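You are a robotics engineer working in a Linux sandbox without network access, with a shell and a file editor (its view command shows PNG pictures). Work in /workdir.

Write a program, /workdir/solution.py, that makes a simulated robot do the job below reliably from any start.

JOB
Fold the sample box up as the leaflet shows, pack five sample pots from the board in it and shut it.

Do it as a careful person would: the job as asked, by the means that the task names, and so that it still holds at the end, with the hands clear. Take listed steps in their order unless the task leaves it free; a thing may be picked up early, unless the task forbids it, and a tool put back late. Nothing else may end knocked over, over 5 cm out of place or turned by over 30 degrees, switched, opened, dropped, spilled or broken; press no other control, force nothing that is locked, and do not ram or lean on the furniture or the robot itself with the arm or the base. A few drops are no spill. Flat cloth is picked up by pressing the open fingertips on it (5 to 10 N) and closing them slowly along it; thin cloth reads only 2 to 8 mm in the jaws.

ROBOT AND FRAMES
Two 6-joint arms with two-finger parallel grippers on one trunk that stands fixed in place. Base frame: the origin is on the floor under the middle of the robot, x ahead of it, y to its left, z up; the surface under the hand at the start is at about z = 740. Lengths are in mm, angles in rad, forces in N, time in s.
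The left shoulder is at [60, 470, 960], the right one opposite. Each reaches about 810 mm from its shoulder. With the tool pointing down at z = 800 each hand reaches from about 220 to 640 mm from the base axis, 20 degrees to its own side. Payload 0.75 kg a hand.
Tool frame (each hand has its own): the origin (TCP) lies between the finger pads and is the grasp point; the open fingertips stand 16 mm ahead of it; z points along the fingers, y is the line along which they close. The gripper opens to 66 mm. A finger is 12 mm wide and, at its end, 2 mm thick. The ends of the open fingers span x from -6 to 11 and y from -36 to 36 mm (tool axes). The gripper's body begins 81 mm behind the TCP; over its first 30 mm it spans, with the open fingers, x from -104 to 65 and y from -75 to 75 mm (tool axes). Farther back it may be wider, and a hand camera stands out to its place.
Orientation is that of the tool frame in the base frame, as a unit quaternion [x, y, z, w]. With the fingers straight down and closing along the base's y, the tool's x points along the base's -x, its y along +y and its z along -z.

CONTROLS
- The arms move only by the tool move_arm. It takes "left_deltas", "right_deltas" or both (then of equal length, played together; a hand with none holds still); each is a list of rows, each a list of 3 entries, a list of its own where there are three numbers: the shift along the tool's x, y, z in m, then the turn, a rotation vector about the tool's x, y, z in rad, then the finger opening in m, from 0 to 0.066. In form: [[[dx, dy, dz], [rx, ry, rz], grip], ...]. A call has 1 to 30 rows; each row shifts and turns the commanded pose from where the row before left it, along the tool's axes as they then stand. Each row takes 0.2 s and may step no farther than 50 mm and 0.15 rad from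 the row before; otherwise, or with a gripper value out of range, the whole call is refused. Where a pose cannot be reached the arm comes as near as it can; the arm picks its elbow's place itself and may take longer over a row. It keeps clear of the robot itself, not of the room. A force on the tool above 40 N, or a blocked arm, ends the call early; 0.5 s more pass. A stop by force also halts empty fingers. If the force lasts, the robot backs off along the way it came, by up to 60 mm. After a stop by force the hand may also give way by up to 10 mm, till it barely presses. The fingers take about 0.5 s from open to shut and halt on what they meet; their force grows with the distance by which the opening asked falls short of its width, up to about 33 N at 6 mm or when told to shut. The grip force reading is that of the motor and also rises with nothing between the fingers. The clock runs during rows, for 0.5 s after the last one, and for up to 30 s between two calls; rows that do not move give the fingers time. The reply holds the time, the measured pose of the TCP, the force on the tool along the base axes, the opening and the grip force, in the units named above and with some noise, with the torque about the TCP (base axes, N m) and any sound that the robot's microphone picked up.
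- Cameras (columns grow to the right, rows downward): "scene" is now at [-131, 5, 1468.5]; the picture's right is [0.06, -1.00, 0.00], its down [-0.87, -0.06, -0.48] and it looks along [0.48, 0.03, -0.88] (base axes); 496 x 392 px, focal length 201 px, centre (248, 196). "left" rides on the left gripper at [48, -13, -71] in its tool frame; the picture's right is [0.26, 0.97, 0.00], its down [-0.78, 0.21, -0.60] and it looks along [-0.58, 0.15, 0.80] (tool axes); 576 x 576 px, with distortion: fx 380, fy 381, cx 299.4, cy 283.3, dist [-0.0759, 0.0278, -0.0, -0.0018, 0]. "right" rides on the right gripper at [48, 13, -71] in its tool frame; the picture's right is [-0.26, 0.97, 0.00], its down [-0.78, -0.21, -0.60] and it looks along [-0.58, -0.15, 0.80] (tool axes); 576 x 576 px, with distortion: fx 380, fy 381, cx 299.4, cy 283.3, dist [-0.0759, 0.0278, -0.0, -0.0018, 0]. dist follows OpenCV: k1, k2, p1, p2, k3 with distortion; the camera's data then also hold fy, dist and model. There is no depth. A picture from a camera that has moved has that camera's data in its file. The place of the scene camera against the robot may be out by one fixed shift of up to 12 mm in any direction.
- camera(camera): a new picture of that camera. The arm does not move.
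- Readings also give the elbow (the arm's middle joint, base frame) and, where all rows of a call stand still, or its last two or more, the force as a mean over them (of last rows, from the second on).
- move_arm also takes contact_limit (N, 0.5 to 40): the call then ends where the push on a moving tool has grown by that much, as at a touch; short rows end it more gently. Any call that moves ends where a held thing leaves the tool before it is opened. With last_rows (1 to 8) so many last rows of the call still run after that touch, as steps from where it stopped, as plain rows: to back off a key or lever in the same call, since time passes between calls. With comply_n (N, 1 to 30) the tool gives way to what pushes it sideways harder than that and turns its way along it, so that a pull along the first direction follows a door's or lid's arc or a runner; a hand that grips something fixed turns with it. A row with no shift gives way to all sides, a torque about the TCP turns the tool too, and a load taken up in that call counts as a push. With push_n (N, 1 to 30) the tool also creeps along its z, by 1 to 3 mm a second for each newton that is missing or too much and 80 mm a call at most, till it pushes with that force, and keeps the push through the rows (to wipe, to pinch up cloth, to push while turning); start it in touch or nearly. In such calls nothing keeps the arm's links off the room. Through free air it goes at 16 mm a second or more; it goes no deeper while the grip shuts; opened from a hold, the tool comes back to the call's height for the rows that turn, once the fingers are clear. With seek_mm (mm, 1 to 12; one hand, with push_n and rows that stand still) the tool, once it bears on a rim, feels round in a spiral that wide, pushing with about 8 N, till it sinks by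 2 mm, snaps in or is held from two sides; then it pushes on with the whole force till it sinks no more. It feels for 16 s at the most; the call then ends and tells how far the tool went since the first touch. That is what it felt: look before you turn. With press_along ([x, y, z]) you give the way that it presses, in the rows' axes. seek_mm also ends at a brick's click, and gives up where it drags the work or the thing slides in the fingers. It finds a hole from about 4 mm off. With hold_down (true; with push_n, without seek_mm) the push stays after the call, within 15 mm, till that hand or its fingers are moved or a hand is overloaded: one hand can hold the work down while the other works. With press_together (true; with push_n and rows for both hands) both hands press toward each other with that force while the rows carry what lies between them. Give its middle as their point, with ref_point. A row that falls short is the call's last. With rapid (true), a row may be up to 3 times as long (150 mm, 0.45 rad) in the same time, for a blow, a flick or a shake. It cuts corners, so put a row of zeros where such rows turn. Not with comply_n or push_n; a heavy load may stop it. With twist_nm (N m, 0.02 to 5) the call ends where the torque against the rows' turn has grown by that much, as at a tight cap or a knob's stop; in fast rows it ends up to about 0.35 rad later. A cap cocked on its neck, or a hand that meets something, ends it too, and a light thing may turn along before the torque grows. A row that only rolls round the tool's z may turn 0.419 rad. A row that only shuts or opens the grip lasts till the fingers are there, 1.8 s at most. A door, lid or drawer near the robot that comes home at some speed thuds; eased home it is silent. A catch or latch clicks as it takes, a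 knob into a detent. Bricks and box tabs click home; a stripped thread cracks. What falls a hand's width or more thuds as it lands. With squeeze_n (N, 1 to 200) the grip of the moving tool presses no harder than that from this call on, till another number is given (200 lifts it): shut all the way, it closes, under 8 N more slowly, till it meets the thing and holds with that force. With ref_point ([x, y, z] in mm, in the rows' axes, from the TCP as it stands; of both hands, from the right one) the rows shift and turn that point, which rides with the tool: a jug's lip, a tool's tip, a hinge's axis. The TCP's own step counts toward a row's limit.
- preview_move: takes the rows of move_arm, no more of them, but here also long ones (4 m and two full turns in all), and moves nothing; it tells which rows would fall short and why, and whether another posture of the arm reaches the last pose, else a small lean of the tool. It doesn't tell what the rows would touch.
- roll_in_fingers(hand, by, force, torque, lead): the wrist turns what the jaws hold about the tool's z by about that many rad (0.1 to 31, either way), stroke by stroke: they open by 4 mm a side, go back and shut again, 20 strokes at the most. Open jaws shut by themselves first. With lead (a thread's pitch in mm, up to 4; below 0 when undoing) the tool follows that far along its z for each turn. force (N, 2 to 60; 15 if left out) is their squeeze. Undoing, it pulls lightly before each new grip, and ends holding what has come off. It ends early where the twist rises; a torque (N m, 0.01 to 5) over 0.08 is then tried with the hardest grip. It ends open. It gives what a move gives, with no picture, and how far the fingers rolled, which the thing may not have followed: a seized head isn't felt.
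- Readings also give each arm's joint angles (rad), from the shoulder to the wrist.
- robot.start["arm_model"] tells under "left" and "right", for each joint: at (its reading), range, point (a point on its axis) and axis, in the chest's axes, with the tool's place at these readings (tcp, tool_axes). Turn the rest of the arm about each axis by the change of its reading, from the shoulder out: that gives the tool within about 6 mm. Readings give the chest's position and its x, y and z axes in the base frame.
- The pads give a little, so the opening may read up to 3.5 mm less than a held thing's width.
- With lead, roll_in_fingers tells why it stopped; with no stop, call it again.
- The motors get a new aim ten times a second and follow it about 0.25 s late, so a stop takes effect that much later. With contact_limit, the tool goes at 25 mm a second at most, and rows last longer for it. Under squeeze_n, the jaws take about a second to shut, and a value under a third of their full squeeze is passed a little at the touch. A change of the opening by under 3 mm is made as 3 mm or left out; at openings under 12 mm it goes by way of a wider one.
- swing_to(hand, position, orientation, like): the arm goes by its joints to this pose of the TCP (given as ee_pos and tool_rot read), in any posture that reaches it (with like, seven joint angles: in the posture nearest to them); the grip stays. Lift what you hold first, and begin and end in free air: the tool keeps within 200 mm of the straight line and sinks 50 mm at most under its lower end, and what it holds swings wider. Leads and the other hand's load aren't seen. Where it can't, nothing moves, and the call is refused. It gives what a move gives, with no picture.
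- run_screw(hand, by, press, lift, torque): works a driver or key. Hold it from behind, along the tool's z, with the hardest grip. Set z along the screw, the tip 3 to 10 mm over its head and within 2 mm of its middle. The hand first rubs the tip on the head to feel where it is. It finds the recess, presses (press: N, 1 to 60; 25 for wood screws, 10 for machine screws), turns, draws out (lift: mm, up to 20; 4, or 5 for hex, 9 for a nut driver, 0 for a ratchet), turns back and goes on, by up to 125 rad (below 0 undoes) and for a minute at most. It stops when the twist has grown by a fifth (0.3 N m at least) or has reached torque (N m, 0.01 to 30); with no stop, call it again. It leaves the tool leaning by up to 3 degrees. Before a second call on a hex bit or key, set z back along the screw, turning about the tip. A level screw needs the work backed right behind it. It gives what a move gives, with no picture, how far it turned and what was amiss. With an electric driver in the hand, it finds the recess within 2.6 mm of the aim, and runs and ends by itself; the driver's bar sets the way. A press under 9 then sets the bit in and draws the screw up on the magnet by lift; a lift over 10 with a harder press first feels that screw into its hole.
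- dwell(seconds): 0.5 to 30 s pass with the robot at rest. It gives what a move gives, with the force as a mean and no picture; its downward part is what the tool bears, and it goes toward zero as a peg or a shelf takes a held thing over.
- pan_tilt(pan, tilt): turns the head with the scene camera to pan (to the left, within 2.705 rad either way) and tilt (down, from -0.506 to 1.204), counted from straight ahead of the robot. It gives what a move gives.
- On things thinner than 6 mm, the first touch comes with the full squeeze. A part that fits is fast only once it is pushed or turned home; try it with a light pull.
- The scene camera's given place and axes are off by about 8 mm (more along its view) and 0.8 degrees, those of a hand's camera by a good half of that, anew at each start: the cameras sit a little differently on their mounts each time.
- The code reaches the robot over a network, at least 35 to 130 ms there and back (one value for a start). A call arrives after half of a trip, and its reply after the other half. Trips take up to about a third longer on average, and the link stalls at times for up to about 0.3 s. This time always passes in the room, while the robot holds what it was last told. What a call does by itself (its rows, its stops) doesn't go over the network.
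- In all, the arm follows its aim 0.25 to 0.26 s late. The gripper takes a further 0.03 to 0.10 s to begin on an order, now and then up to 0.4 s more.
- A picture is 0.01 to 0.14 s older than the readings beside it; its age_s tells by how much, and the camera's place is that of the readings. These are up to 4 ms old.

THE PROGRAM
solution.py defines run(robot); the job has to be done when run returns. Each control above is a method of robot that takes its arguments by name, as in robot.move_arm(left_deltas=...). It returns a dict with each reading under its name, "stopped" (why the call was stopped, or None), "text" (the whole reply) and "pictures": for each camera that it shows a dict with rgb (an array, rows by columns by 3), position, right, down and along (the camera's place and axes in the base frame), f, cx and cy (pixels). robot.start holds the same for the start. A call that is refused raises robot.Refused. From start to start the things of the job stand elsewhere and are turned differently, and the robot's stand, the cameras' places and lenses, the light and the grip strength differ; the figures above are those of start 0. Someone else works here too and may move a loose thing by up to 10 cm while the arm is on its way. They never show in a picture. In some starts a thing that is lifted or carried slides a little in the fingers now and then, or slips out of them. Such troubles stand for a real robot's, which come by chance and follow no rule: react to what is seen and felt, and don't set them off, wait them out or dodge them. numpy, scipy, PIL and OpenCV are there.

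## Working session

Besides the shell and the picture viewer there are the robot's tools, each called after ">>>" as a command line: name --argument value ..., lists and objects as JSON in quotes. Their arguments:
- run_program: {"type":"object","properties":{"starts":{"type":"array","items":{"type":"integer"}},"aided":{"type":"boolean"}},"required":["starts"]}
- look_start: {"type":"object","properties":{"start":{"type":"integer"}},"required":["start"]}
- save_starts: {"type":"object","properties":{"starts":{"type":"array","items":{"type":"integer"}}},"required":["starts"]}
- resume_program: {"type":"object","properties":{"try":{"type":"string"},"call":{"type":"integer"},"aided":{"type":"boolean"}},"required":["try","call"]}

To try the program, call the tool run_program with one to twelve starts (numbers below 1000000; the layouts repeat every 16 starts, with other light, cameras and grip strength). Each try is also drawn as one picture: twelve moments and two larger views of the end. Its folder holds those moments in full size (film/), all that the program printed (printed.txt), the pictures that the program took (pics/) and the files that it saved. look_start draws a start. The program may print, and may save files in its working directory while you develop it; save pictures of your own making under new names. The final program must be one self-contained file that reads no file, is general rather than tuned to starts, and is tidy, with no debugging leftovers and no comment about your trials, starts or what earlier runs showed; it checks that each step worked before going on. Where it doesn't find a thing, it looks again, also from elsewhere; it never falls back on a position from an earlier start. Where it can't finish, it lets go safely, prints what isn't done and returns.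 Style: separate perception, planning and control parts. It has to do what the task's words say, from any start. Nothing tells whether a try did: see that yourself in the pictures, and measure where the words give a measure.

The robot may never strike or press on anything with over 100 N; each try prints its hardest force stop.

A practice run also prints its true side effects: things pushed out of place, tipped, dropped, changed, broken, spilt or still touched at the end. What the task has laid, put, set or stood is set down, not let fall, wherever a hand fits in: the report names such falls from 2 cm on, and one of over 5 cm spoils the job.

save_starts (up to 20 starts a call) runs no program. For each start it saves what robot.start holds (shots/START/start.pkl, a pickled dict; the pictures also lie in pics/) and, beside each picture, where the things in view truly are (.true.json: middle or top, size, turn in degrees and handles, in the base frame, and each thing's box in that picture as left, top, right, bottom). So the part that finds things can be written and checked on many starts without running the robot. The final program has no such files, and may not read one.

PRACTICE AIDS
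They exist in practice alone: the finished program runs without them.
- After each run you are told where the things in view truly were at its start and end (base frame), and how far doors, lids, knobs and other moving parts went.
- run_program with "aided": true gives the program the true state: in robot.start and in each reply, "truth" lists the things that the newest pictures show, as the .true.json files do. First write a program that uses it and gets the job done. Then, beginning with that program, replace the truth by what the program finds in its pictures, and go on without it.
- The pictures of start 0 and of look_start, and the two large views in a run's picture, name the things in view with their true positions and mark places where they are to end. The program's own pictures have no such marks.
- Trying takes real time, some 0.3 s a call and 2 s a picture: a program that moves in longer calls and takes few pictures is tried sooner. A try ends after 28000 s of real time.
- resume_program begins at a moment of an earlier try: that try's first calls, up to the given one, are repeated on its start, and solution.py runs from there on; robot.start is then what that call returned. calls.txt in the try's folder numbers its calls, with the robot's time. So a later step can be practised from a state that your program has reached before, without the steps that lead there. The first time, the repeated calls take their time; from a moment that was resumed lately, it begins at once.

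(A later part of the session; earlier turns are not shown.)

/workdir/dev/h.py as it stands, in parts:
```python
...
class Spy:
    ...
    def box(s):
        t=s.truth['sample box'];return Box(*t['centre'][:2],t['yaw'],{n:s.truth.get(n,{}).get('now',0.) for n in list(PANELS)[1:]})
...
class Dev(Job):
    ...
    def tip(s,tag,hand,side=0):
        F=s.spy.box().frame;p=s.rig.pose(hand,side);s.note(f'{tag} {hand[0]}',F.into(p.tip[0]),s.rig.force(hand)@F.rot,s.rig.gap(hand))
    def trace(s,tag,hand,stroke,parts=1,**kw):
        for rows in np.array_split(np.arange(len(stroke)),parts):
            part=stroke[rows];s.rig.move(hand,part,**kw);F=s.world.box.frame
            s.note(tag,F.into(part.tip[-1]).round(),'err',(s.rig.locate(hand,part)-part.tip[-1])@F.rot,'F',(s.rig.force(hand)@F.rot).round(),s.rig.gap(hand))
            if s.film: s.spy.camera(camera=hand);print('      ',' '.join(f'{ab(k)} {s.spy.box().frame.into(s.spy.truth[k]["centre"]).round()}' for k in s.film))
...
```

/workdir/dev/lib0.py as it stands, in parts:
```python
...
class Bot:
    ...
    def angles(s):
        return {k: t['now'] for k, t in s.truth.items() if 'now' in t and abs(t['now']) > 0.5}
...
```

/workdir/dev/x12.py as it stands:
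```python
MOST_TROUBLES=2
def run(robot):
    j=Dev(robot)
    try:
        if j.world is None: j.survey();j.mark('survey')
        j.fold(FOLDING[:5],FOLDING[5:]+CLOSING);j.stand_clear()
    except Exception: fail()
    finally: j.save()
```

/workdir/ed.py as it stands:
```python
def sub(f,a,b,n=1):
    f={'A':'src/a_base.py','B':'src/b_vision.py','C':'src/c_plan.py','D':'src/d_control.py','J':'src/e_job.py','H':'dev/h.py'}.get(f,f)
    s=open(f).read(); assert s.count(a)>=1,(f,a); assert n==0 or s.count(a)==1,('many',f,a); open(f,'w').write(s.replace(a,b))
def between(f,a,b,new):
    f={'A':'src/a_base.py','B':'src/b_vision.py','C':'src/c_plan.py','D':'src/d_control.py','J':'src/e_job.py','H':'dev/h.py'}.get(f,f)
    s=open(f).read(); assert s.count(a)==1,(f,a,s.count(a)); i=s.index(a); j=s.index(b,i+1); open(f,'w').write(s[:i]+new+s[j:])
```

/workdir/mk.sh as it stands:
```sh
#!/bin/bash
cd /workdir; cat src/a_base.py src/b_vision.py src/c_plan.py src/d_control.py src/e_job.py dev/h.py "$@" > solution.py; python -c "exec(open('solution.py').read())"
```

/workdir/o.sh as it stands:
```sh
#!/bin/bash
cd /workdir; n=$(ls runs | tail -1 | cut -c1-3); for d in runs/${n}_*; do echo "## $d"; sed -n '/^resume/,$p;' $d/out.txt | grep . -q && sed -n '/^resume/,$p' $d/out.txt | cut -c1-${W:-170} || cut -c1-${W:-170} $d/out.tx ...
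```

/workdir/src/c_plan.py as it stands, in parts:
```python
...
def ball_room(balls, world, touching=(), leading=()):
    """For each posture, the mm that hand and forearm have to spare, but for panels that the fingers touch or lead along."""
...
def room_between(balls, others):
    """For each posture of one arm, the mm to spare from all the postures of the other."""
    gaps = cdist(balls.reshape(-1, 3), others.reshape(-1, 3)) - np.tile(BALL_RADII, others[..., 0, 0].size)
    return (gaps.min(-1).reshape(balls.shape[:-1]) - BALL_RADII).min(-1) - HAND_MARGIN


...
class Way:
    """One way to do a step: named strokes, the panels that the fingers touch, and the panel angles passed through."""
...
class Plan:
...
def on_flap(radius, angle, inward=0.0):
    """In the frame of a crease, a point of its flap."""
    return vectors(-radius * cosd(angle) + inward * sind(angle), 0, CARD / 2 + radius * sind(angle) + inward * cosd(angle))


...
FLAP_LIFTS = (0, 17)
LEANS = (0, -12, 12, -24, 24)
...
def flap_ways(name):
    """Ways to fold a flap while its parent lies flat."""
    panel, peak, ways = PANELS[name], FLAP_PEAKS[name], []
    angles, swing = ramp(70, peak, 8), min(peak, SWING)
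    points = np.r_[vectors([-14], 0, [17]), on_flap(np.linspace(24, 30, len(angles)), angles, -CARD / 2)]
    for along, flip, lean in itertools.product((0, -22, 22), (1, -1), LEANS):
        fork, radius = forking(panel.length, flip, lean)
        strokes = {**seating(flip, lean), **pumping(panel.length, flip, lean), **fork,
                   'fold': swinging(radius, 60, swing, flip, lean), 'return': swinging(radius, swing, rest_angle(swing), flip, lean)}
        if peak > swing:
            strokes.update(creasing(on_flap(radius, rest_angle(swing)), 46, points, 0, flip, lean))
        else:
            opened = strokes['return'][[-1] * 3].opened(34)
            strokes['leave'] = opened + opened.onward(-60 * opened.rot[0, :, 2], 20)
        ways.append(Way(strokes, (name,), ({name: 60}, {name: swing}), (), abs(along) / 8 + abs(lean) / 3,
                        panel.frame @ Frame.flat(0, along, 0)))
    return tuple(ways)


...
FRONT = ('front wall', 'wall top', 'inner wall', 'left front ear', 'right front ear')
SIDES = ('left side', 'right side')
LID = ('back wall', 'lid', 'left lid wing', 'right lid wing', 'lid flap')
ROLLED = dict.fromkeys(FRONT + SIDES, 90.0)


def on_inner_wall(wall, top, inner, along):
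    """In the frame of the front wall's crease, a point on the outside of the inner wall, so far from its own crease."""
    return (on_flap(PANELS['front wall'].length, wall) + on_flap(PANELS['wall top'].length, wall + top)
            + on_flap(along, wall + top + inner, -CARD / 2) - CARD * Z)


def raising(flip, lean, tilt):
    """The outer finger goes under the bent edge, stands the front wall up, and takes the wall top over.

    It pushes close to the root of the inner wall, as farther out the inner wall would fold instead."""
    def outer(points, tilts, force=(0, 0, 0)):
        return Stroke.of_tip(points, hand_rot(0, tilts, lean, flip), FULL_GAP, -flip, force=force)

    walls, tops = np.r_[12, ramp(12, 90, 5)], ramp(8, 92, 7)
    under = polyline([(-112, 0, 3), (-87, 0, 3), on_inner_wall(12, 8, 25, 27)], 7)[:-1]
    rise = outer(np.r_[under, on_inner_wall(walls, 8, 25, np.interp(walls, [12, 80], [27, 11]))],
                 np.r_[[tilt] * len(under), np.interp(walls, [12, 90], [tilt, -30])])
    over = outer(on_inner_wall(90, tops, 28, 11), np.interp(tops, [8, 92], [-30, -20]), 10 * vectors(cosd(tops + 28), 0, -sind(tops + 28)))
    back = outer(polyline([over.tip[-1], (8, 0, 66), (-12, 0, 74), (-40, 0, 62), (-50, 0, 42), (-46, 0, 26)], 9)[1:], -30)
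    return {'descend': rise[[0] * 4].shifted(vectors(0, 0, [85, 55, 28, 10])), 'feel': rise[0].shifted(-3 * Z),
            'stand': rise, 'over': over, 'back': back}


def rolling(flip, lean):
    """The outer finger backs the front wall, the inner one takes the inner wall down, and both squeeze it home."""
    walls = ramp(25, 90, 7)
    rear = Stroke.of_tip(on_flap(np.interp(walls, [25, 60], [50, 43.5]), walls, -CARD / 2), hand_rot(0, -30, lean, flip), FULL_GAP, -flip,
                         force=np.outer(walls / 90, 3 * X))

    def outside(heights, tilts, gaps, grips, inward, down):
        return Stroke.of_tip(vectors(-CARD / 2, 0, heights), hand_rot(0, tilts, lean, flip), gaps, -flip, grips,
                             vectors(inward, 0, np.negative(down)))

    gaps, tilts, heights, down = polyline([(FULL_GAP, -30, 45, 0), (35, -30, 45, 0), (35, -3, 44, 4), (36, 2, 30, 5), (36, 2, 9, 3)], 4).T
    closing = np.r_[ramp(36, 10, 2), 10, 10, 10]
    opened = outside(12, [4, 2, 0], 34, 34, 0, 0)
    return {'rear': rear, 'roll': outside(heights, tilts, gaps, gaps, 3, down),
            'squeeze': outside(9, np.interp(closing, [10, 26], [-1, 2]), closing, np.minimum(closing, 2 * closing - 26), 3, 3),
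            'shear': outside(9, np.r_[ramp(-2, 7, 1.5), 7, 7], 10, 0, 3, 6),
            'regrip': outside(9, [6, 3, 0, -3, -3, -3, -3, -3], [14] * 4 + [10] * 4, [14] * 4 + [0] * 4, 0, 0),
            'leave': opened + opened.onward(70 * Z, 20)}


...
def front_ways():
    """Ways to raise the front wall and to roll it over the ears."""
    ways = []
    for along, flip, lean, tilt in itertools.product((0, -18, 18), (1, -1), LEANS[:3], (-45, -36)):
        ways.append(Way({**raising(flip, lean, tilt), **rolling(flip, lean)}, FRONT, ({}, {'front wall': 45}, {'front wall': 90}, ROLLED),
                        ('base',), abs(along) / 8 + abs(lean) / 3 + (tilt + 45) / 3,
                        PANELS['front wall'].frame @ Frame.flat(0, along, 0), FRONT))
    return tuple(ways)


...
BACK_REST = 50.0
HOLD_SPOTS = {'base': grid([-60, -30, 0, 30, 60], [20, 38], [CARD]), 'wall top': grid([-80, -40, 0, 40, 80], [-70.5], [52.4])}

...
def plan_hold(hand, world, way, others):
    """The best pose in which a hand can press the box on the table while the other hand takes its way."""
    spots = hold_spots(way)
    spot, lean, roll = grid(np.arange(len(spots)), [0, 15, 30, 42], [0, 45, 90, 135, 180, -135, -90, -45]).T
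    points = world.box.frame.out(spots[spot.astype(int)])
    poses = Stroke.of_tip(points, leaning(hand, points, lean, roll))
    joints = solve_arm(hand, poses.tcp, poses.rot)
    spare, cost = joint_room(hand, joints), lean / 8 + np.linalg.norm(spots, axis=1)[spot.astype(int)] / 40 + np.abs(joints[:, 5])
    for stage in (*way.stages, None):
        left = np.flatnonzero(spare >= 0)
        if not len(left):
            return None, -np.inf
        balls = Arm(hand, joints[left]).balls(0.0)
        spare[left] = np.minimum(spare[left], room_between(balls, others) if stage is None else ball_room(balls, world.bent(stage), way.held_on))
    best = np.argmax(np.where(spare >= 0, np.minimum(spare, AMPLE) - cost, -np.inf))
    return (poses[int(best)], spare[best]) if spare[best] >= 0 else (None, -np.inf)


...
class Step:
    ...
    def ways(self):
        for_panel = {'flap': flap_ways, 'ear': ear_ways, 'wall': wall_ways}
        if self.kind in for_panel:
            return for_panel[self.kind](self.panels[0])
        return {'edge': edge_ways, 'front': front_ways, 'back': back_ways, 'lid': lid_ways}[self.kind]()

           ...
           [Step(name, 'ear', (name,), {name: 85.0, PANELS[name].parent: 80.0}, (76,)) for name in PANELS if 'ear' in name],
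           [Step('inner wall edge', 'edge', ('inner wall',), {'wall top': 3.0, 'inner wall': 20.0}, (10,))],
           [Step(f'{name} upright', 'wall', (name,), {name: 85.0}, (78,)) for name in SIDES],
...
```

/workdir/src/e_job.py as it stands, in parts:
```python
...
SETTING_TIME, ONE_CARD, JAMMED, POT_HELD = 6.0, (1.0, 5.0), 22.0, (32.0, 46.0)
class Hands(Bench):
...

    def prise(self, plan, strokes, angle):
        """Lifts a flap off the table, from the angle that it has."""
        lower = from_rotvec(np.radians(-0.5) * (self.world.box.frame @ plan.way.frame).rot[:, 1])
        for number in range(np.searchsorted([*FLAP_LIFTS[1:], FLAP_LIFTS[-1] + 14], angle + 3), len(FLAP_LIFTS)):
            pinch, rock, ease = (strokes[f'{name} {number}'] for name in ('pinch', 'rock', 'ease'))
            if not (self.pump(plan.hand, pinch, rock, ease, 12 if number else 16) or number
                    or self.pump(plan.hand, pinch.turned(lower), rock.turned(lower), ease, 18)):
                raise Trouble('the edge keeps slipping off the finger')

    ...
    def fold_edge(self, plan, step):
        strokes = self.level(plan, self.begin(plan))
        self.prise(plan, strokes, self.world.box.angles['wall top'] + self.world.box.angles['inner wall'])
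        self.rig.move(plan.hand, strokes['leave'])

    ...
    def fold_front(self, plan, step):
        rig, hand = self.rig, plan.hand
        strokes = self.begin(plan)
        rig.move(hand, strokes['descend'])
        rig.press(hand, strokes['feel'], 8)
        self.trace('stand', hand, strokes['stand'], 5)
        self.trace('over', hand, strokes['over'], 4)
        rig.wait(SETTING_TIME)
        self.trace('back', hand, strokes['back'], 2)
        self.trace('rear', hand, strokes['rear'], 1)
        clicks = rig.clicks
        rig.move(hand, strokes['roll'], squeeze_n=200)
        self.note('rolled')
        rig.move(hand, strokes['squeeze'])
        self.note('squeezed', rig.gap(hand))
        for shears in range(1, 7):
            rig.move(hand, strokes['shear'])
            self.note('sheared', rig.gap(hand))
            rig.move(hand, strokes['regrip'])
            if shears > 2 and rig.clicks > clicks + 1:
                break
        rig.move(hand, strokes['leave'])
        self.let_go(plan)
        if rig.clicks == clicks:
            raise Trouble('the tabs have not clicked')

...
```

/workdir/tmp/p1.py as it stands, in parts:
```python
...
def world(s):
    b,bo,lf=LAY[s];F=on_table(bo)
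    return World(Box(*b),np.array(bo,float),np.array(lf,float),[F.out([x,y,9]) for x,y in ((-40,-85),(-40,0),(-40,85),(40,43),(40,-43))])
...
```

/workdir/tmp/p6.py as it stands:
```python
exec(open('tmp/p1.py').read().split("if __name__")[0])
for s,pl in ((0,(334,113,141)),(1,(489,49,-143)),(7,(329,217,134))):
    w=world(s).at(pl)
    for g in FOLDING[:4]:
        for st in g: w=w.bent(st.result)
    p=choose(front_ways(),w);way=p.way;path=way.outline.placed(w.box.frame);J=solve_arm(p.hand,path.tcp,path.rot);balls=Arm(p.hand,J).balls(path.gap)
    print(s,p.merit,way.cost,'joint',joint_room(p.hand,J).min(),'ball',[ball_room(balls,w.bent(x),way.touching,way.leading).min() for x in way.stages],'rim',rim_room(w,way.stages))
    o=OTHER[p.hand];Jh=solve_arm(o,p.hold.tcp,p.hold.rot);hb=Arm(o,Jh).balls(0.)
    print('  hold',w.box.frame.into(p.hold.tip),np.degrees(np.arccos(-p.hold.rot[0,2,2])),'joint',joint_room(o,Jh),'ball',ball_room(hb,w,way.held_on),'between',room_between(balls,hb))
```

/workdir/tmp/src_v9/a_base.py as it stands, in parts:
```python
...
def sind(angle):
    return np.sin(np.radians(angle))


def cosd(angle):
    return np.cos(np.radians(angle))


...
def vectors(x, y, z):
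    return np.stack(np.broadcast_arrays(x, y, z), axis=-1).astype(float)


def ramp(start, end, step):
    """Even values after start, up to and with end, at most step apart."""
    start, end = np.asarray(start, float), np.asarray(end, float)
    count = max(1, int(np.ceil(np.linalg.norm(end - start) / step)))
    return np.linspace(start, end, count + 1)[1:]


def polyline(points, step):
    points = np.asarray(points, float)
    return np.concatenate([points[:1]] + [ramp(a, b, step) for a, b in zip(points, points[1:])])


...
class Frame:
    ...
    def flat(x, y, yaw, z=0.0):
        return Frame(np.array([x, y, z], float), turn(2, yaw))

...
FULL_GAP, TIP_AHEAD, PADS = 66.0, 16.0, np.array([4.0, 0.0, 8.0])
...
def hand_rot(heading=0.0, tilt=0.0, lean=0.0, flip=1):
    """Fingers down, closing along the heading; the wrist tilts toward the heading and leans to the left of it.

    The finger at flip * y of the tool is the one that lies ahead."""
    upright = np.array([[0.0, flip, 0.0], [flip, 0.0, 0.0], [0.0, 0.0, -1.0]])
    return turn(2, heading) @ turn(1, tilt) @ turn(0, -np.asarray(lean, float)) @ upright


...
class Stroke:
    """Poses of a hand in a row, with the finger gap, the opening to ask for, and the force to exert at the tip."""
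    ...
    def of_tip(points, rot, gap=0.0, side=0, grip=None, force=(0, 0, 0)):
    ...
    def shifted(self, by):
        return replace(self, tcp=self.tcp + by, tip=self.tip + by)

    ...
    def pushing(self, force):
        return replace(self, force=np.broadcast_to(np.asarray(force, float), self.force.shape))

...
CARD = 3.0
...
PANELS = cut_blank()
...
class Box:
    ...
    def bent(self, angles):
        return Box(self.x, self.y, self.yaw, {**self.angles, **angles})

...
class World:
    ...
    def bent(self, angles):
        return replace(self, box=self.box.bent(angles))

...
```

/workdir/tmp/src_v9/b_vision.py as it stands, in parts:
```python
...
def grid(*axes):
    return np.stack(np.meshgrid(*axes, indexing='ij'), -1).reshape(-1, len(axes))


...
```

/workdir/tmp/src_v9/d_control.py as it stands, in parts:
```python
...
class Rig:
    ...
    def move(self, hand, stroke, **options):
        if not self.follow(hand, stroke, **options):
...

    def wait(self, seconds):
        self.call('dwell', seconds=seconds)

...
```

```bash
cd /workdir && cat > tmp/e.py <<'EOF'
from ed import *
between('C','    walls, tops = np.r_[12,','def rolling(','''    slopes, tops = ramp(0, 98, 5), ramp(8, 84, 7)
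    under = outer(ramp((-112, 0, 1.5), (-88, 0, 1.5), 6), tilt, -2 * Z)
    rise = outer(on_flap(np.interp(slopes, [15, 98], [87, 90]), slopes), np.interp(slopes, [40, 98], [tilt, -30]))
    again = outer(np.r_[on_flap(88, ramp(98, 45, 8)), on_flap(np.array([76, 65]), 36), on_inner_wall(ramp(30, 90, 6), 8, 20, 8)], -30)
    over = outer(on_inner_wall(90, tops, 24, np.linspace(8, 13, len(tops))), np.interp(tops, [8, 84], [-30, -24]),
                 11 * vectors(cosd(tops + 10), 0, -sind(tops + 10)))
    back = polyline([over.tip[-1], (10, 0, 66), (-12, 0, 74), (-40, 0, 62), (-50, 0, 42), (-46, 0, 26)], 9)[1:]
    return {'descend': under[[0] * 4].shifted(vectors(-6, 0, [85, 55, 28, 10])).pushing(0), 'feel': outer((-114, 0, 1.5), tilt),
            'under': under, 'stand': rise, 'again': again, 'over': over, 'back': outer(back, np.linspace(-24, ROLL_TILT, len(back)))}


''')
sub('C','''[25, 60], [50, 43.5]), walls, -CARD / 2), hand_rot(0, -30, lean, flip)''','''[25, 60], [50, 45.5]), walls, -CARD / 2), hand_rot(0, ROLL_TILT, lean, flip)''')
sub('C','''polyline([(FULL_GAP, -30, 45, 0), (35, -30, 45, 0), (35, -3, 44, 4), (36, 2, 30, 5), (36, 2, 9, 3)], 4).T''','''polyline([(FULL_GAP, ROLL_TILT, 47, 0), (22, ROLL_TILT + 4, 47, 0), (22, -25, 46, 8), (23, -3, 45, 10),
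                                           (35, -3, 38, 5), (36, 2, 28, 5), (36, 2, 9, 3)], 4).T''')
sub('C','''ROLLED = dict.fromkeys(FRONT + SIDES, 90.0)
''','''ROLLED, ROLL_TILT = dict.fromkeys(FRONT + SIDES, 90.0), -48.0
''')
sub('C',"{'wall top': 3.0, 'inner wall': 20.0}, (10,))","{'wall top': 1.0, 'inner wall': 13.0}, (5,))")
sub('J','''        self.prise(plan, strokes, self.world.box.angles['wall top'] + self.world.box.angles['inner wall'])
''','''        self.prise(plan, strokes, 0, 1)
''')
sub('J','''    def prise(self, plan, strokes, angle):''','''    def prise(self, plan, strokes, angle, lifts=len(FLAP_LIFTS)):''')
sub('J','''angle + 3), len(FLAP_LIFTS)):''','''angle + 3), lifts):''')
sub('J','''        self.trace('stand', hand, strokes['stand'], 5)
''','''        self.trace('under', hand, strokes['under'], 1)
        self.trace('stand', hand, strokes['stand'], 5)
        self.trace('again', hand, strokes['again'], 3)
''')
sub('J','''        rig.move(hand, strokes['roll'], squeeze_n=200)
''','''        self.trace('roll', hand, strokes['roll'], 6, squeeze_n=200)
''')
sub('C',"HOLD_SPOTS = {'base': grid([-60, -30, 0, 30, 60], [20, 38], [CARD])","HOLD_SPOTS = {'base': grid([-50, -25, 0, 25, 50], [30, 48], [CARD])")
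sub('C',"[0, 15, 30, 42]","[0, 15, 28, 36, 44]")
EOF
python - <<'EOF'
exec(open('tmp/e.py').read())
EOF
./mk.sh dev/x12.py; python tmp/p6.py | cut -c1-150
```

```text
0 8.75908880435788 0.0 joint 57.344826718698094 ball [np.float64(26.997474683058044), np.float64(26.997474683058044), np.float64(26.997474683058044), 
  hold [[ 0. 48.  3.]] 27.999999999999996 joint [19.3] ball [16.3] between [138.2 138.2 143.9 151.7 157.  161.8 154.4 149.  143.5 138.2 134.5 110.1  7
  24.5  27.4  26.6  22.6  17.6  14.5  14.8  24.1  28.5  28.5  10.3  15.    8.8  15.3]
1 -0.5499445107215024 6.25 joint 19.103113136045664 ball [np.float64(24.260698600998012), np.float64(24.260698600998012), np.float64(24.26069860099801
  hold [[25. 30.  3.]] 27.999999999999996 joint [33.1] ball [12.5] between [119.1 119.1 115.4 117.3 121.3 126.  119.4 114.4 109.4 104.4 101.1  81.7  5
  21.1  23.6  22.9  18.7  13.6  11.1  11.   20.8  26.2  26.2   5.7  12.6  16.   22.9]
7 0.7219775382794538 0.0 joint 51.31975808981721 ball [np.float64(26.997474683058044), np.float64(26.997474683058044), np.float64(26.997474683058044),
  hold [[-0. 48.  3.]] 36.0 joint [2.3] ball [7.] between [159.  159.  158.5 162.2 166.7 171.7 164.3 158.7 153.1 147.5 143.9 120.4  82.5  29.4  39.5  
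  14.9  17.8  17.1  13.1   9.8   8.5   7.8  14.5  20.9  20.9   0.7   5.2  13.5  37.8]
```

>>> resume_program --try "089_start1" --call 207 --aided true

```text
start 1: the program ran to its end; ended at 959 s after 186 calls; force stops 2, the hardest at 45 N; side effects: none; picture: runs/097_start1/film.png
truly, at the start (base frame, mm): sample box middle [315.0, 136.0, 741.0], turned -98.0 degrees; sample pot middle [314.0, -292.0, 761.0], turned -177.0 degrees; sample box inside top [316.0, 135.0, 743.0], turned -98.0 degrees; sample pot middle [412.0, -152.0, 761.0], turned 115.0 degrees; sample pot middle [322.0, -141.0, 761.0], turned 132.0 degrees; sample pot middle [363.0, -222.0, 761.0], turned 149.0 degrees; sample pot middle [273.0, -211.0, 761.0], turned 166.0 degrees; sample box right side middle [297.0, 11.0, 741.0], turned to 0.0 degrees (shut 90.0, open 0.0); sample box right back ear middle [395.0, -3.0, 741.0], turned to 0.0 degrees (shut 90.0, open 0.0); sample box back wall middle [413.0, 122.0, 741.0], turned to -0.0 degrees (shut 90.0, open 0.0); sample box right lid wing middle [492.0, -6.0, 741.0], turned to 0.0 degrees (shut 90.0, open 0.0); sample box lid middle [505.0, 109.0, 741.0], turned to 0.0 degrees (shut 90.0, open 0.0); sample box front wall middle [217.0, 149.0, 741.0], turned to -0.0 degrees (shut 90.0, open 0.0); board middle [330.0, -199.0, 744.0], turned 145.0 degrees; sample box left side middle [332.0, 260.0, 741.0], turned to 0.0 degrees (shut 90.0, open 0.0); sample box left back ear middle [429.0, 247.0, 741.0], turned to 0.0 degrees (shut 90.0, open 0.0)
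truly, at the end (base frame, mm): sample box middle [330.0, 217.0, 742.0], turned 155.0 degrees; sample pot middle [314.0, -294.0, 761.0], turned -177.0 degrees; sample box inside top [329.0, 215.0, 743.0], turned 155.0 degrees; sample pot middle [411.0, -155.0, 761.0], turned 115.0 degrees; sample pot middle [321.0, -144.0, 761.0], turned 132.0 degrees; sample pot middle [363.0, -224.0, 761.0], turned 149.0 degrees; sample pot middle [273.0, -213.0, 761.0], turned 166.0 degrees; board middle [330.0, -202.0, 744.0], turned 145.0 degrees; sample box wall top middle [360.0, 281.0, 791.0], turned to 83.7 degrees (shut 90.0, open 0.0); sample box right side middle [238.0, 260.0, 766.0], turned to 89.0 degrees (shut 90.0, open 0.0); sample box front wall middle [361.0, 284.0, 766.0], turned to 89.5 degrees (shut 90.0, open 0.0); sample box inner wall middle [358.0, 278.0, 767.0], turned to 95.4 degrees (shut 90.0, open 0.0)
truly, parts that move: sample box right side turns from 90 (shut) to 0 (open) degrees: 0 at the start, 0 to 90.4 on the way, 89 at the end; sample box right back ear turns from 90 (shut) to 0 (open) degrees: 0 at the start, 0 to 86.9 on the way, 86.8 at the end; sample box back wall turns from 90 (shut) to 0 (open) degrees: -0 at the start, -0 to 0.6 on the way, 0 at the end; sample box right lid wing turns from 90 (shut) to 0 (open) degrees: 0 at the start, 0 to 0.5 on the way, 0.4 at the end; sample box lid turns from 90 (shut) to 0 (open) degrees: 0 at the start, -0.1 to 0 on the way, -0 at the end; sample box front wall turns from 90 (shut) to 0 (open) degrees: -0 at the start, -0.1 to 103.9 on the way, 89.5 at the end; sample box left side turns from 90 (shut) to 0 (open) degrees: 0 at the start, 0 to 90.4 on the way, 89 at the end; sample box left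 back ear turns from 90 (shut) to 0 (open) degrees: 0 at the start, 0 to 84.1 on the way, 83.9 at the end
```

```bash
cd /workdir && X="fit " ./o.sh
```

```text
## runs/097_start1
resume before inner wall edge' 545.6 545.6
  plan inner wall edge left 16 4.0
== before inner wall edge'' call 207 t 546 405,176,-147 RS:84 RFE:83 RBE:87 LS:80 LFE:86 LBE:84
   seat 0.9 | 405,176,-147 
   rock -3.3 -8.1 | 405,177,-147 WT:12 IW:33
== inner wall edge call 222 t 574 405,173,-148 WT:0 IW:12
  plan left side upright left 20 0.0
== before left side upright call 222 t 574 405,173,-148 
   the wall is no 1.7 | 404,172,-148 
== left side upright call 231 t 595 403,170,-147 LS:87
  plan right side upright left 20 0.0
== before right side upright call 231 t 595 403,170,-147 
   the wall is no 1.9 | 403,170,-147 RS:80
== right side upright call 240 t 616 406,171,-148 RS:86
   station [ 328.3  215.2 -202.6] | 406,171,-148 
   the wall is no 1.7 | 406,171,-147 LS:80
  plan front wall left 11 0.0
== before front wall call 251 t 650 327,218,158 LS:87
   under [  -0. -162.    2.] err [ -1.4 -11.    0.9] F [-1. -6.  2.] 65.9 | 328,218,158 
   stand [  -0. -156.   31.] err [ 0.3 -1.9 -2.8] F [-4. -1. -5.] 65.9 | 328,218,158 FW:10 WT:5 IW:19
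   stand [  -0. -142.   57.] err [ 0.9 -3.3 -2.7] F [-4. -3. -6.] 65.9 | 328,218,158 FW:24 WT:7 IW:22
   stand [  -0. -120.   77.] err [ 1.2 -5.  -3.3] F [-3. -2. -3.] 65.9 | 328,218,158 FW:43
   stand [ -0. -92.  89.] err [ 1.2 -4.3 -1.7] F [-2. -3. -2.] 65.9 | 328,218,158 RFE:85 FW:64
   stand [ -0. -61.  91.] err [ 0.2 -3.7 -1.5] F [-4. -2. -0.] 65.9 | 328,218,158 RS:84 FW:85 LFE:89
   again [  -0. -136.   64.] err [ 0.5 -0.3 -1.7] F [ 3. -0.  2.] 65.9 | 328,218,158 RFE:83 FW:40 WT:1 IW:15 LFE:86
   again [  -0. -109.   55.] err [ 0.4 -2.3 -2.1] F [-3. -1. -4.] 65.9 | 328,218,158 FW:52
   again [ -0. -71.  65.] err [-0.6 -5.9 -0.7] F [-4. -4. -0.] 65.9 | 328,218,158 RFE:89 FW:86 LFE:89
   over [ -0. -65.  63.] err [-0.3 -1.3  0.1] F [-3. -8.  7.] 65.9 | 327,218,158 RFE:121 FW:94 WT:11 IW:20 LS:82 LFE:120
   over [ -0. -59.  60.] err [-0.3  0.5  2.6] F [ 1. -5. 17.] 65.5 | 327,218,158 RFE:148 FW:100 LS:72 LFE:135
   over [ -0. -56.  54.] err [-0.4  5.3  1.6] F [ 1.  0. 21.] 64.6 | 327,218,158 FW:104 WT:46 IW:24 LFE:147
   over [ -0. -55.  49.] err [-0.6  4.3  5.8] F [ 6.  1. 34.] 63.8 | 327,218,158 WT:51 IW:17
   back [  -0. -100.   68.] err [-0.   0.5 -1.1] F [4. 1. 1.] 65.9 | 328,218,158 RFE:88 FW:60 WT:29 IW:15 LFE:89
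   back [  -0. -120.   26.] err [ 0.5  1.4 -1. ] F [3. 1. 3.] 65.9 | 328,218,158 FW:55
   rear [ -0. -76.  47.] err [-0.3 -0.9 -1.6] F [-3. -4. -3.] 65.9 | 328,218,158 RFE:94 FW:87 LFE:94
   roll [ -0. -76.  47.] err [-0.4  8.7  8.9] F [ 7. -1. 27.] 51.3 | 328,217,158 RFE:103 FW:94 WT:23 IW:13 LFE:103
      279 move_arm l [355.1 278.5 820.8] F[ 4.  2. -3.] g65.9 10
      280 move_arm l [354.  276.4 823.1] F[-6.  4. 27.] g51.3 7
      281 move_arm l [353.3 275.  826.6] F[-4.  2. 10.] g44.6 6
   STOP 281 move_arm stopped in row 6 (left hand): the force on the tool passed its limit at 43 N (the readings
   TROUBLE the left hand was stopped: stopped in row 6 (left hand): the force on the tool passed its limit at 43 N (the readings are from after the stop); the commanded p
   found 75.0 | 324,217,158 RS:72 RFE:88 FW:59 WT:27 IW:11 LFE:89
  plan front wall left 8 2.25
== before front wall' call 296 t 743 324,217,158 
   under [  18. -162.    2.] err [-0.4 -4.9  0.2] F [-2. -2. -1.] 65.9 | 323,216,158 
   stand [  18. -156.   31.] err [ 1.5  0.  -0.5] F [-3. -1. -4.] 65.9 | 323,216,158 
   stand [  18. -142.   57.] err [ 1.2 -0.6 -0.1] F [-4. -1. -3.] 65.9 | 323,216,158 
   stand [  18. -120.   77.] err [ 0.8 -0.8 -0.8] F [-4. -1. -2.] 65.9 | 323,216,158 
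   stand [ 18. -92.  89.] err [ 0.2 -0.4 -0.3] F [-4. -1. -1.] 65.9 | 323,216,158 
   stand [ 18. -61.  91.] err [ 0.4 -0.9 -0.3] F [-4. -1. -2.] 65.9 | 323,216,158 FW:77 WT:29 IW:14
   again [  18. -136.   64.] err [ 1.5  1.1 -1.3] F [3. 1. 2.] 65.9 | 323,216,158 FW:60
   again [  18. -109.   55.] err [ 1.3 -0.  -0.1] F [-2. -1. -3.] 65.9 | 323,216,158 
   again [ 18. -71.  65.] err [ 1.4 -1.9 -0.3] F [-3. -2. -0.] 65.9 | 323,216,158 FW:81
   over [ 18. -65.  63.] err [ 4.2  8.5 -0.1] F [-2. -2.  2.] 65.9 | 323,216,158 RS:73 RFE:107 FW:95 WT:33 LS:73
   over [ 18. -59.  60.] err [4.2 6.1 1. ] F [ 2. -3. 13.] 65.4 | 323,216,158 RFE:113 WT:42 IW:18
   over [ 18. -56.  54.] err [4.2 3.3 4.5] F [ 8. -4. 36.] 64.0 | 323,216,158 RS:76 RFE:119 WT:50 LS:76
      318 move_arm l [318.7 253.7 830.2] F[-1.  3. 13.] g65.4 3
      319 move_arm l [318.8 252.  827.2] F[-6.  7. 36.] g64.0 3
      320 move_arm l [318.6 251.6 826.9] F[-1.  2.  8.] g65.5 2
   STOP 320 move_arm stopped in row 2 (left hand): the force on the tool passed its limit at 45 N (the readings
   TROUBLE the left hand was stopped: stopped in row 2 (left hand): the force on the tool passed its limit at 45 N (the readings are from after the stop); the commanded p
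   found 78.0 | 318,215,159 RFE:88 FW:60 WT:29 IW:15
   station [ 330.4  214.4 -205.5] | 318,215,159 
   the wall is no 1.9 | 315,216,159 LS:89
  plan front wall left 8 2.25
== before front wall'' call 345 t 852 330,217,155 
   under [ -18. -162.    2.] err [ 0.8 -4.2  0.7] F [-4. -2. -2.] 65.7 | 330,217,155 
   stand [ -18. -156.   31.] err [ 1.4 -0.6  0.4] F [-3. -3. -3.] 65.7 | 330,217,155 
   stand [ -18. -142.   57.] err [ 1.6 -0.3  0.4] F [-4. -1. -3.] 65.7 | 330,217,155 
   stand [ -18. -120.   77.] err [ 0.6 -1.3  0. ] F [-4. -2. -2.] 65.7 | 330,217,155 
   stand [-18. -92.  89.] err [ 1.2 -0.9  0.3] F [-4. -2. -2.] 65.7 | 330,217,155 
   stand [-18. -61.  91.] err [ 0.8 -2.   0.1] F [-4. -1. -1.] 65.9 | 330,217,155 FW:76
   again [ -18. -136.   64.] err [ 0.8  0.6 -0. ] F [3. 1. 1.] 65.7 | 330,217,155 FW:60
   again [ -18. -109.   55.] err [ 0.7 -0.4  0.2] F [-4. -0. -2.] 65.7 | 330,217,155 
   again [-18. -71.  65.] err [ 0.4 -2.8  0.5] F [-4. -1. -0.] 65.9 | 330,217,155 FW:81
   over [-18. -65.  63.] err [2.1 6.3 0.2] F [-5. -4.  2.] 65.9 | 330,217,155 RS:79 RFE:97 FW:91 WT:38 IW:19 LS:87
   over [-18. -59.  60.] err [1.8 2.1 2.5] F [ 1. -5. 14.] 65.4 | 330,217,155 WT:39 IW:24
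   over [-18. -56.  54.] err [1.8 1.3 1.3] F [ 2. -3. 18.] 65.0 | 330,217,155 RS:85 WT:62 IW:30
   over [-18. -55.  49.] err [1.5 0.  4.5] F [ 6. -1. 28.] 64.2 | 330,217,155 WT:65 IW:32
   back [ -18. -100.   68.] err [ 1.2  1.2 -0.1] F [4. 1. 1.] 65.7 | 330,217,155 RFE:88 FW:60 WT:56 IW:15
   back [ -18. -120.   26.] err [1.2 1.2 0.4] F [3. 2. 2.] 65.7 | 330,217,155 
   rear [-18. -76.  47.] err [ 1.3  0.3 -0. ] F [-1. -2. -4.] 65.9 | 330,217,155 RFE:91 FW:88
   roll [-18. -76.  47.] err [2.7 1.7 0.4] F [ 3. -1.  0.] 44.3 | 330,217,155 RFE:93 FW:90
   roll [-18. -76.  47.] err [ 2.3  1.7 -0.6] F [ 2. -1.  3.] 22.2 | 330,217,155 
   roll [-18. -76.  46.] err [ 2.5  1.1 -1.2] F [-4. -3.  2.] 22.0 | 330,217,155 RS:87 WT:72 IW:17
   roll [-18. -76.  45.] err [ 2.5  1.  -0.7] F [ 3. -3.  4.] 22.2 | 330,217,155 RS:89 WT:90 IW:24 LS:89
   roll [-18. -76.  31.] err [1.2 0.8 0. ] F [ 4. -2.  8.] 35.0 | 330,217,155 WT:97 IW:30
   roll [-18. -76.   9.] err [-0.3  0.6  0.6] F [ 1. -3.  6.] 35.7 | 330,217,155 RFE:91 IW:48
   rolled | 330,217,155 
   squeezed 8.4 | 330,217,155 RFE:90 WT:70 IW:110
   sheared 9.1 | 330,218,155 WT:79 IW:102
   SOUND 382 ['heard: click, click'] ['heard']
   sheared 8.9 | 330,218,155 WT:82 IW:98
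   sheared 9.1 | 330,218,155 WT:84 IW:97
== front wall call 392 t 952 330,217,155 
```

```bash
cd /workdir && cat > tmp/e.py <<'EOF'
from ed import *
between('C','def on_inner_wall(','    def outside(heights','''def raising(flip, lean):
    """The outer finger goes under the bent edge and lifts the front wall by it, on a circle that keeps the wall taut."""
    def outer(points, tilts=-45):
        return Stroke.of_tip(points, hand_rot(0, tilts, lean, flip), FULL_GAP, -flip)

    slopes = ramp(1, 86, 5)
    under = outer(ramp((-114, 0, 3), (-87, 0, 3), 6))
    return {'descend': outer(vectors(-116, 0, [85, 55, 28, 12])), 'feel': outer((-116, 0, CARD / 2)),
            'stand': under + outer(on_flap(np.interp(slopes, [15, 86], [87, 90]), slopes)),
            'sink': outer(on_flap(88, ramp(86, 27, 9)))}


def twisting(flip, lean):
    """The fingers hold inner wall and wall top flat between them, so that only the crease at their tips can give."""
    wall, tilt = TWIST_TILT + 90, TWIST_TILT
    hinge, rot = on_flap(PANELS['front wall'].length, wall), hand_rot(0, tilt, lean, flip)
    gaps, tilts = np.r_[ramp(44, 6, 7), 3, 3, 3], ramp(tilt, tilt + 90, 6)
    insert = Stroke.of_tip(on_flap(ramp(86, PANELS['front wall'].length, 8), wall), rot, 44)
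    twist = Stroke.of_tip(hinge, hand_rot(0, tilts, lean, flip), CARD, 0, 0)
    shares = np.linspace(0, 1, 9)[1:]
    part = Stroke.of_tip(on_flap(49 - 4 * shares, wall, -CARD / 2 - 6 * shares), hand_rot(0, tilt + 50 * (1 - shares), lean, flip),
                         np.minimum(130 * shares, FULL_GAP), -flip)
    return {'clamp': insert + Stroke.of_tip(hinge, rot, gaps, 0, gaps * (gaps > CARD)), 'twist': twist,
            'part': twist[np.flatnonzero(tilts > tilt + 46)[::-1]] + part}


def rolling(flip, lean):
    """The outer finger backs the front wall, the inner one takes the inner wall down, and both squeeze it home."""
    walls = ramp(TWIST_TILT + 85, 90, 7)
    rear = Stroke.of_tip(on_flap(45.5, walls, -CARD / 2), hand_rot(0, TWIST_TILT, lean, flip), FULL_GAP, -flip,
                         force=np.outer(walls / 90, 3 * X))

''')
sub('C',"polyline([(FULL_GAP, ROLL_TILT, 47, 0), (22, ROLL_TILT + 4, 47, 0),","polyline([(FULL_GAP, TWIST_TILT, 47, 0), (22, -45, 47, 0),")
sub('C',"ROLLED, ROLL_TILT = dict.fromkeys(FRONT + SIDES, 90.0), -48.0","ROLLED, TWIST_TILT = dict.fromkeys(FRONT + SIDES, 90.0), -52.0")
between('C','    for along, flip, lean, tilt in itertools.product((0, -18, 18), (1, -1), LEANS[:3], (-45, -36)):','    return tuple(ways)','''    for along, flip, lean in itertools.product((0, -18, 18), (1, -1), LEANS[:3]):
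        strokes = {**raising(flip, lean), **twisting(flip, lean), **rolling(flip, lean)}
        ways.append(Way(strokes, FRONT, ({}, {'front wall': 45}, {'front wall': 75}, ROLLED), ('base',), abs(along) / 8 + abs(lean) / 3,
                        PANELS['front wall'].frame @ Frame.flat(0, along, 0), FRONT))
''')
between('J',"        self.trace('under'","        clicks = rig.clicks",'''        self.trace('stand', hand, strokes['stand'], 3)
        rig.wait(3)
        self.trace('sink', hand, strokes['sink'], 1)
        self.trace('clamp', hand, strokes['clamp'], 2, squeeze_n=200)
        self.trace('twist', hand, strokes['twist'], 4)
        rig.wait(SETTING_TIME)
        self.trace('part', hand, strokes['part'], 2)
        self.trace('rear', hand, strokes['rear'], 1)
''')
EOF
python - <<'EOF'
exec(open('tmp/e.py').read())
EOF
./mk.sh dev/x12.py; python - <<'EOF'
import re
s=open('tmp/p6.py').read().replace("room_between(balls,hb))","room_between(balls,hb).round().astype(int))").replace("((0,(334,113,141)),(1,(489,49,-143)),(7,(329,217,134)))","((1,(328,215,158)),(0,(334,113,141)))").replace("'ball',[ball_room(balls,w.bent(x),way.touching,way.leading).min() for x in way.stages]","'ball',ball_room(balls,w,way.touching,way.leading).round().astype(int)")
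open('tmp/p6.py','w').write(s)
EOF
python tmp/p6.py
```

```text
1 11.427744689246227 0.0 joint 54.85185586158019 ball [102 102  80  53  37  27  28  51  96 117 113 104  88  67  38  20  20  20  32  78  99  48  48  99  84  37  43  50  58  61  61  57 109  83  83  83  84  84  84  83  79  77  78  84  83  83  83  87 105 122] rim 16.368691947624484
  hold [[-0. 48.  3.]] 36.0 joint [11.4] ball [24.5] between [183 183 182 179 176 174 167 146 123  79  90 111 131 144 157 131 137 141 140 122  64  25  25  64  98 110 107 102  91  78  78  94  42  21  22  27  34  37  36  32  28  26  26  34  41  41  19  24  32  53]
0 6.160785462337664 6.25 joint 24.57810570598424 ball [108 108  78  51  35  24  26  48  93 114 110 101  85  64  35  17  17  17  29  74  95  45  45  95  81  35  41  48  55  58  58  54 115  79  79  80  82  81  82  79  75  73  74  82  79  79  79  85 120 155] rim 19.56380122578895
  hold [[25. 48.  3.]] 27.999999999999996 joint [19.] ball [13.1] between [154 154 154 158 162 166 159 128  94  49  60  82 102 119 141 126 138 144 143  97  44  21  21  44  76  93  87  78  64  50  50  85  26  14  14  17  21  23  23  20  18  18  17  21  26  26  12  14  19  33]
```

>>> resume_program --try "097_start1" --call 251 --aided true

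```text
start 1: the program ran to its end; ended at 760 s after 46 calls; force stops 0; side effects: none; picture: runs/098_start1/film.png
truly, at the start (base frame, mm): sample box middle [315.0, 136.0, 741.0], turned -98.0 degrees; sample pot middle [314.0, -292.0, 761.0], turned -177.0 degrees; sample box inside top [316.0, 135.0, 743.0], turned -98.0 degrees; sample pot middle [412.0, -152.0, 761.0], turned 115.0 degrees; sample pot middle [322.0, -141.0, 761.0], turned 132.0 degrees; sample pot middle [363.0, -222.0, 761.0], turned 149.0 degrees; sample pot middle [273.0, -211.0, 761.0], turned 166.0 degrees; sample box right side middle [297.0, 11.0, 741.0], turned to 0.0 degrees (shut 90.0, open 0.0); sample box right back ear middle [395.0, -3.0, 741.0], turned to 0.0 degrees (shut 90.0, open 0.0); sample box back wall middle [413.0, 122.0, 741.0], turned to -0.0 degrees (shut 90.0, open 0.0); sample box right lid wing middle [492.0, -6.0, 741.0], turned to 0.0 degrees (shut 90.0, open 0.0); sample box lid middle [505.0, 109.0, 741.0], turned to 0.0 degrees (shut 90.0, open 0.0); sample box front wall middle [217.0, 149.0, 741.0], turned to -0.0 degrees (shut 90.0, open 0.0); board middle [330.0, -199.0, 744.0], turned 145.0 degrees; sample box left side middle [332.0, 260.0, 741.0], turned to 0.0 degrees (shut 90.0, open 0.0); sample box left back ear middle [429.0, 247.0, 741.0], turned to 0.0 degrees (shut 90.0, open 0.0)
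truly, at the end (base frame, mm): sample box middle [328.0, 219.0, 742.0], turned 158.0 degrees; sample pot middle [314.0, -292.0, 761.0], turned -177.0 degrees; sample box inside top [327.0, 218.0, 743.0], turned 158.0 degrees; sample pot middle [411.0, -153.0, 761.0], turned 115.0 degrees; sample pot middle [322.0, -142.0, 761.0], turned 132.0 degrees; sample pot middle [363.0, -222.0, 761.0], turned 149.0 degrees; sample pot middle [273.0, -211.0, 761.0], turned 166.0 degrees; board middle [330.0, -199.0, 744.0], turned 145.0 degrees; sample box wall top middle [355.0, 285.0, 791.0], turned to 83.7 degrees (shut 90.0, open 0.0); sample box right side middle [234.0, 258.0, 766.0], turned to 89.0 degrees (shut 90.0, open 0.0); sample box front wall middle [356.0, 288.0, 766.0], turned to 89.4 degrees (shut 90.0, open 0.0); sample box inner wall middle [353.0, 281.0, 767.0], turned to 95.4 degrees (shut 90.0, open 0.0)
truly, parts that move: sample box right side turns from 90 (shut) to 0 (open) degrees: 0 at the start, 0 to 89 on the way, 89 at the end; sample box right back ear turns from 90 (shut) to 0 (open) degrees: 0 at the start, 0 to 86.9 on the way, 86.8 at the end; sample box back wall turns from 90 (shut) to 0 (open) degrees: -0 at the start, -0 to 0.5 on the way, 0 at the end; sample box right lid wing turns from 90 (shut) to 0 (open) degrees: 0 at the start, 0 to 0.5 on the way, 0.5 at the end; sample box lid turns from 90 (shut) to 0 (open) degrees: 0 at the start, -0.1 to 0 on the way, -0 at the end; sample box front wall turns from 90 (shut) to 0 (open) degrees: -0 at the start, -0.1 to 90.7 on the way, 89.4 at the end; sample box left side turns from 90 (shut) to 0 (open) degrees: 0 at the start, 0 to 90.2 on the way, 89.6 at the end; sample box left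 back ear turns from 90 (shut) to 0 (open) degrees: 0 at the start, 0 to 84.1 on the way, 83.9 at the end
```

```bash
cd /workdir && X="fit " ./o.sh
```

```text
## runs/098_start1
resume before front wall 649.5 649.6
  plan front wall left 11 0.0
== before front wall' call 251 t 650 327,218,158 RS:86 RFE:83 RBE:87 IW:12 LS:87 LFE:86 LBE:84
   stand [  -0. -158.   25.] err [ 0.3 -2.2 -2.4] F [-4. -2. -5.] 65.9 | 328,219,158 FW:8 WT:4 IW:17
   stand [  -0. -130.   70.] err [ 1.1 -4.4 -3.3] F [-4. -3. -5.] 65.9 | 328,219,158 FW:37 WT:7 IW:22
   stand [ -0. -80.  91.] err [-1.1 -5.4 -2.3] F [-3. -4. -2.] 65.9 | 328,219,158 RS:84 FW:72 LFE:88
   sink [  -0. -152.   41.] err [-0.4 -0.5 -1.8] F [3. 1. 2.] 65.9 | 328,219,158 FW:38 WT:1 IW:15
   clamp [   0. -113.   32.] err [-0.1  0.1 -3.1] F [-1. -0.  1.] 31.0 | 328,219,158 
   clamp [   0. -113.   32.] err [ 0.2  0.3 -2.8] F [-1. -2.  3.] 2.3 | 328,219,158 FW:35 IW:9
   twist [   0. -113.   32.] err [0.3 3.4 1.5] F [-0.  1.  4.] 2.7 | 328,219,158 FW:42 WT:16 IW:10
   twist [   0. -113.   32.] err [0.3 1.3 0.6] F [-0.  0.  4.] 3.2 | 328,219,158 FW:40 WT:42
   twist [   0. -113.   32.] err [ 0.2 -1.  -0.9] F [ 5. -2.  6.] 3.0 | 328,219,158 FW:36 WT:71
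   twist [   0. -113.   32.] err [ 0.1 -1.1 -0.3] F [ 4. -1.  5.] 2.5 | 328,219,158 WT:90 IW:9
   part [   0. -113.   32.] err [-0.2 -2.4 -0.6] F [-3. -1. -2.] 2.3 | 328,219,158 FW:35 WT:48
   part [  -0. -114.   23.] err [-0.1 -0.3 -1.6] F [3. 1. 1.] 65.2 | 328,219,158 IW:10
   rear [  0. -75.  47.] err [ 0.  -3.2 -2. ] F [-2. -5. -3.] 65.4 | 328,219,158 RFE:90 FW:87 LFE:89
   roll [  0. -75.  47.] err [-0.6 -0.5 -1.5] F [-3. -3. -1.] 44.1 | 328,219,158 RFE:94 FW:90
   roll [  0. -75.  47.] err [-0.6  0.4 -0.5] F [-1. -3. -1.] 22.6 | 328,219,158 IW:12 LFE:92
   roll [  0. -75.  46.] err [-0.5 -0.4 -2.4] F [-3. -4.  4.] 22.4 | 328,219,158 RFE:97 WT:74 IW:19 LFE:94
   roll [  0. -75.  45.] err [ 0.4 -0.6 -1.1] F [ 5. -3.  8.] 22.6 | 328,219,158 RFE:94 WT:90 IW:25 LS:89
   roll [  0. -75.  31.] err [-0.6 -0.7 -1.9] F [ 3. -3.  9.] 35.3 | 328,219,158 RFE:91 WT:98 IW:32 LFE:91
   roll [  0. -75.   9.] err [-3.  -1.1 -1. ] F [ 1. -4.  7.] 36.3 | 328,219,158 IW:47
   rolled | 328,219,158 
   squeezed 8.6 | 328,219,158 RFE:90 WT:71 IW:109 LFE:90
   SOUND 285 ['heard: click, click'] ['heard']
   sheared 8.9 | 328,219,158 WT:80 IW:101
   sheared 9.1 | 328,219,158 WT:82 IW:98
   sheared 9.1 | 328,220,158 WT:84 IW:97
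== front wall call 296 t 752 328,219,158 RS:89
```

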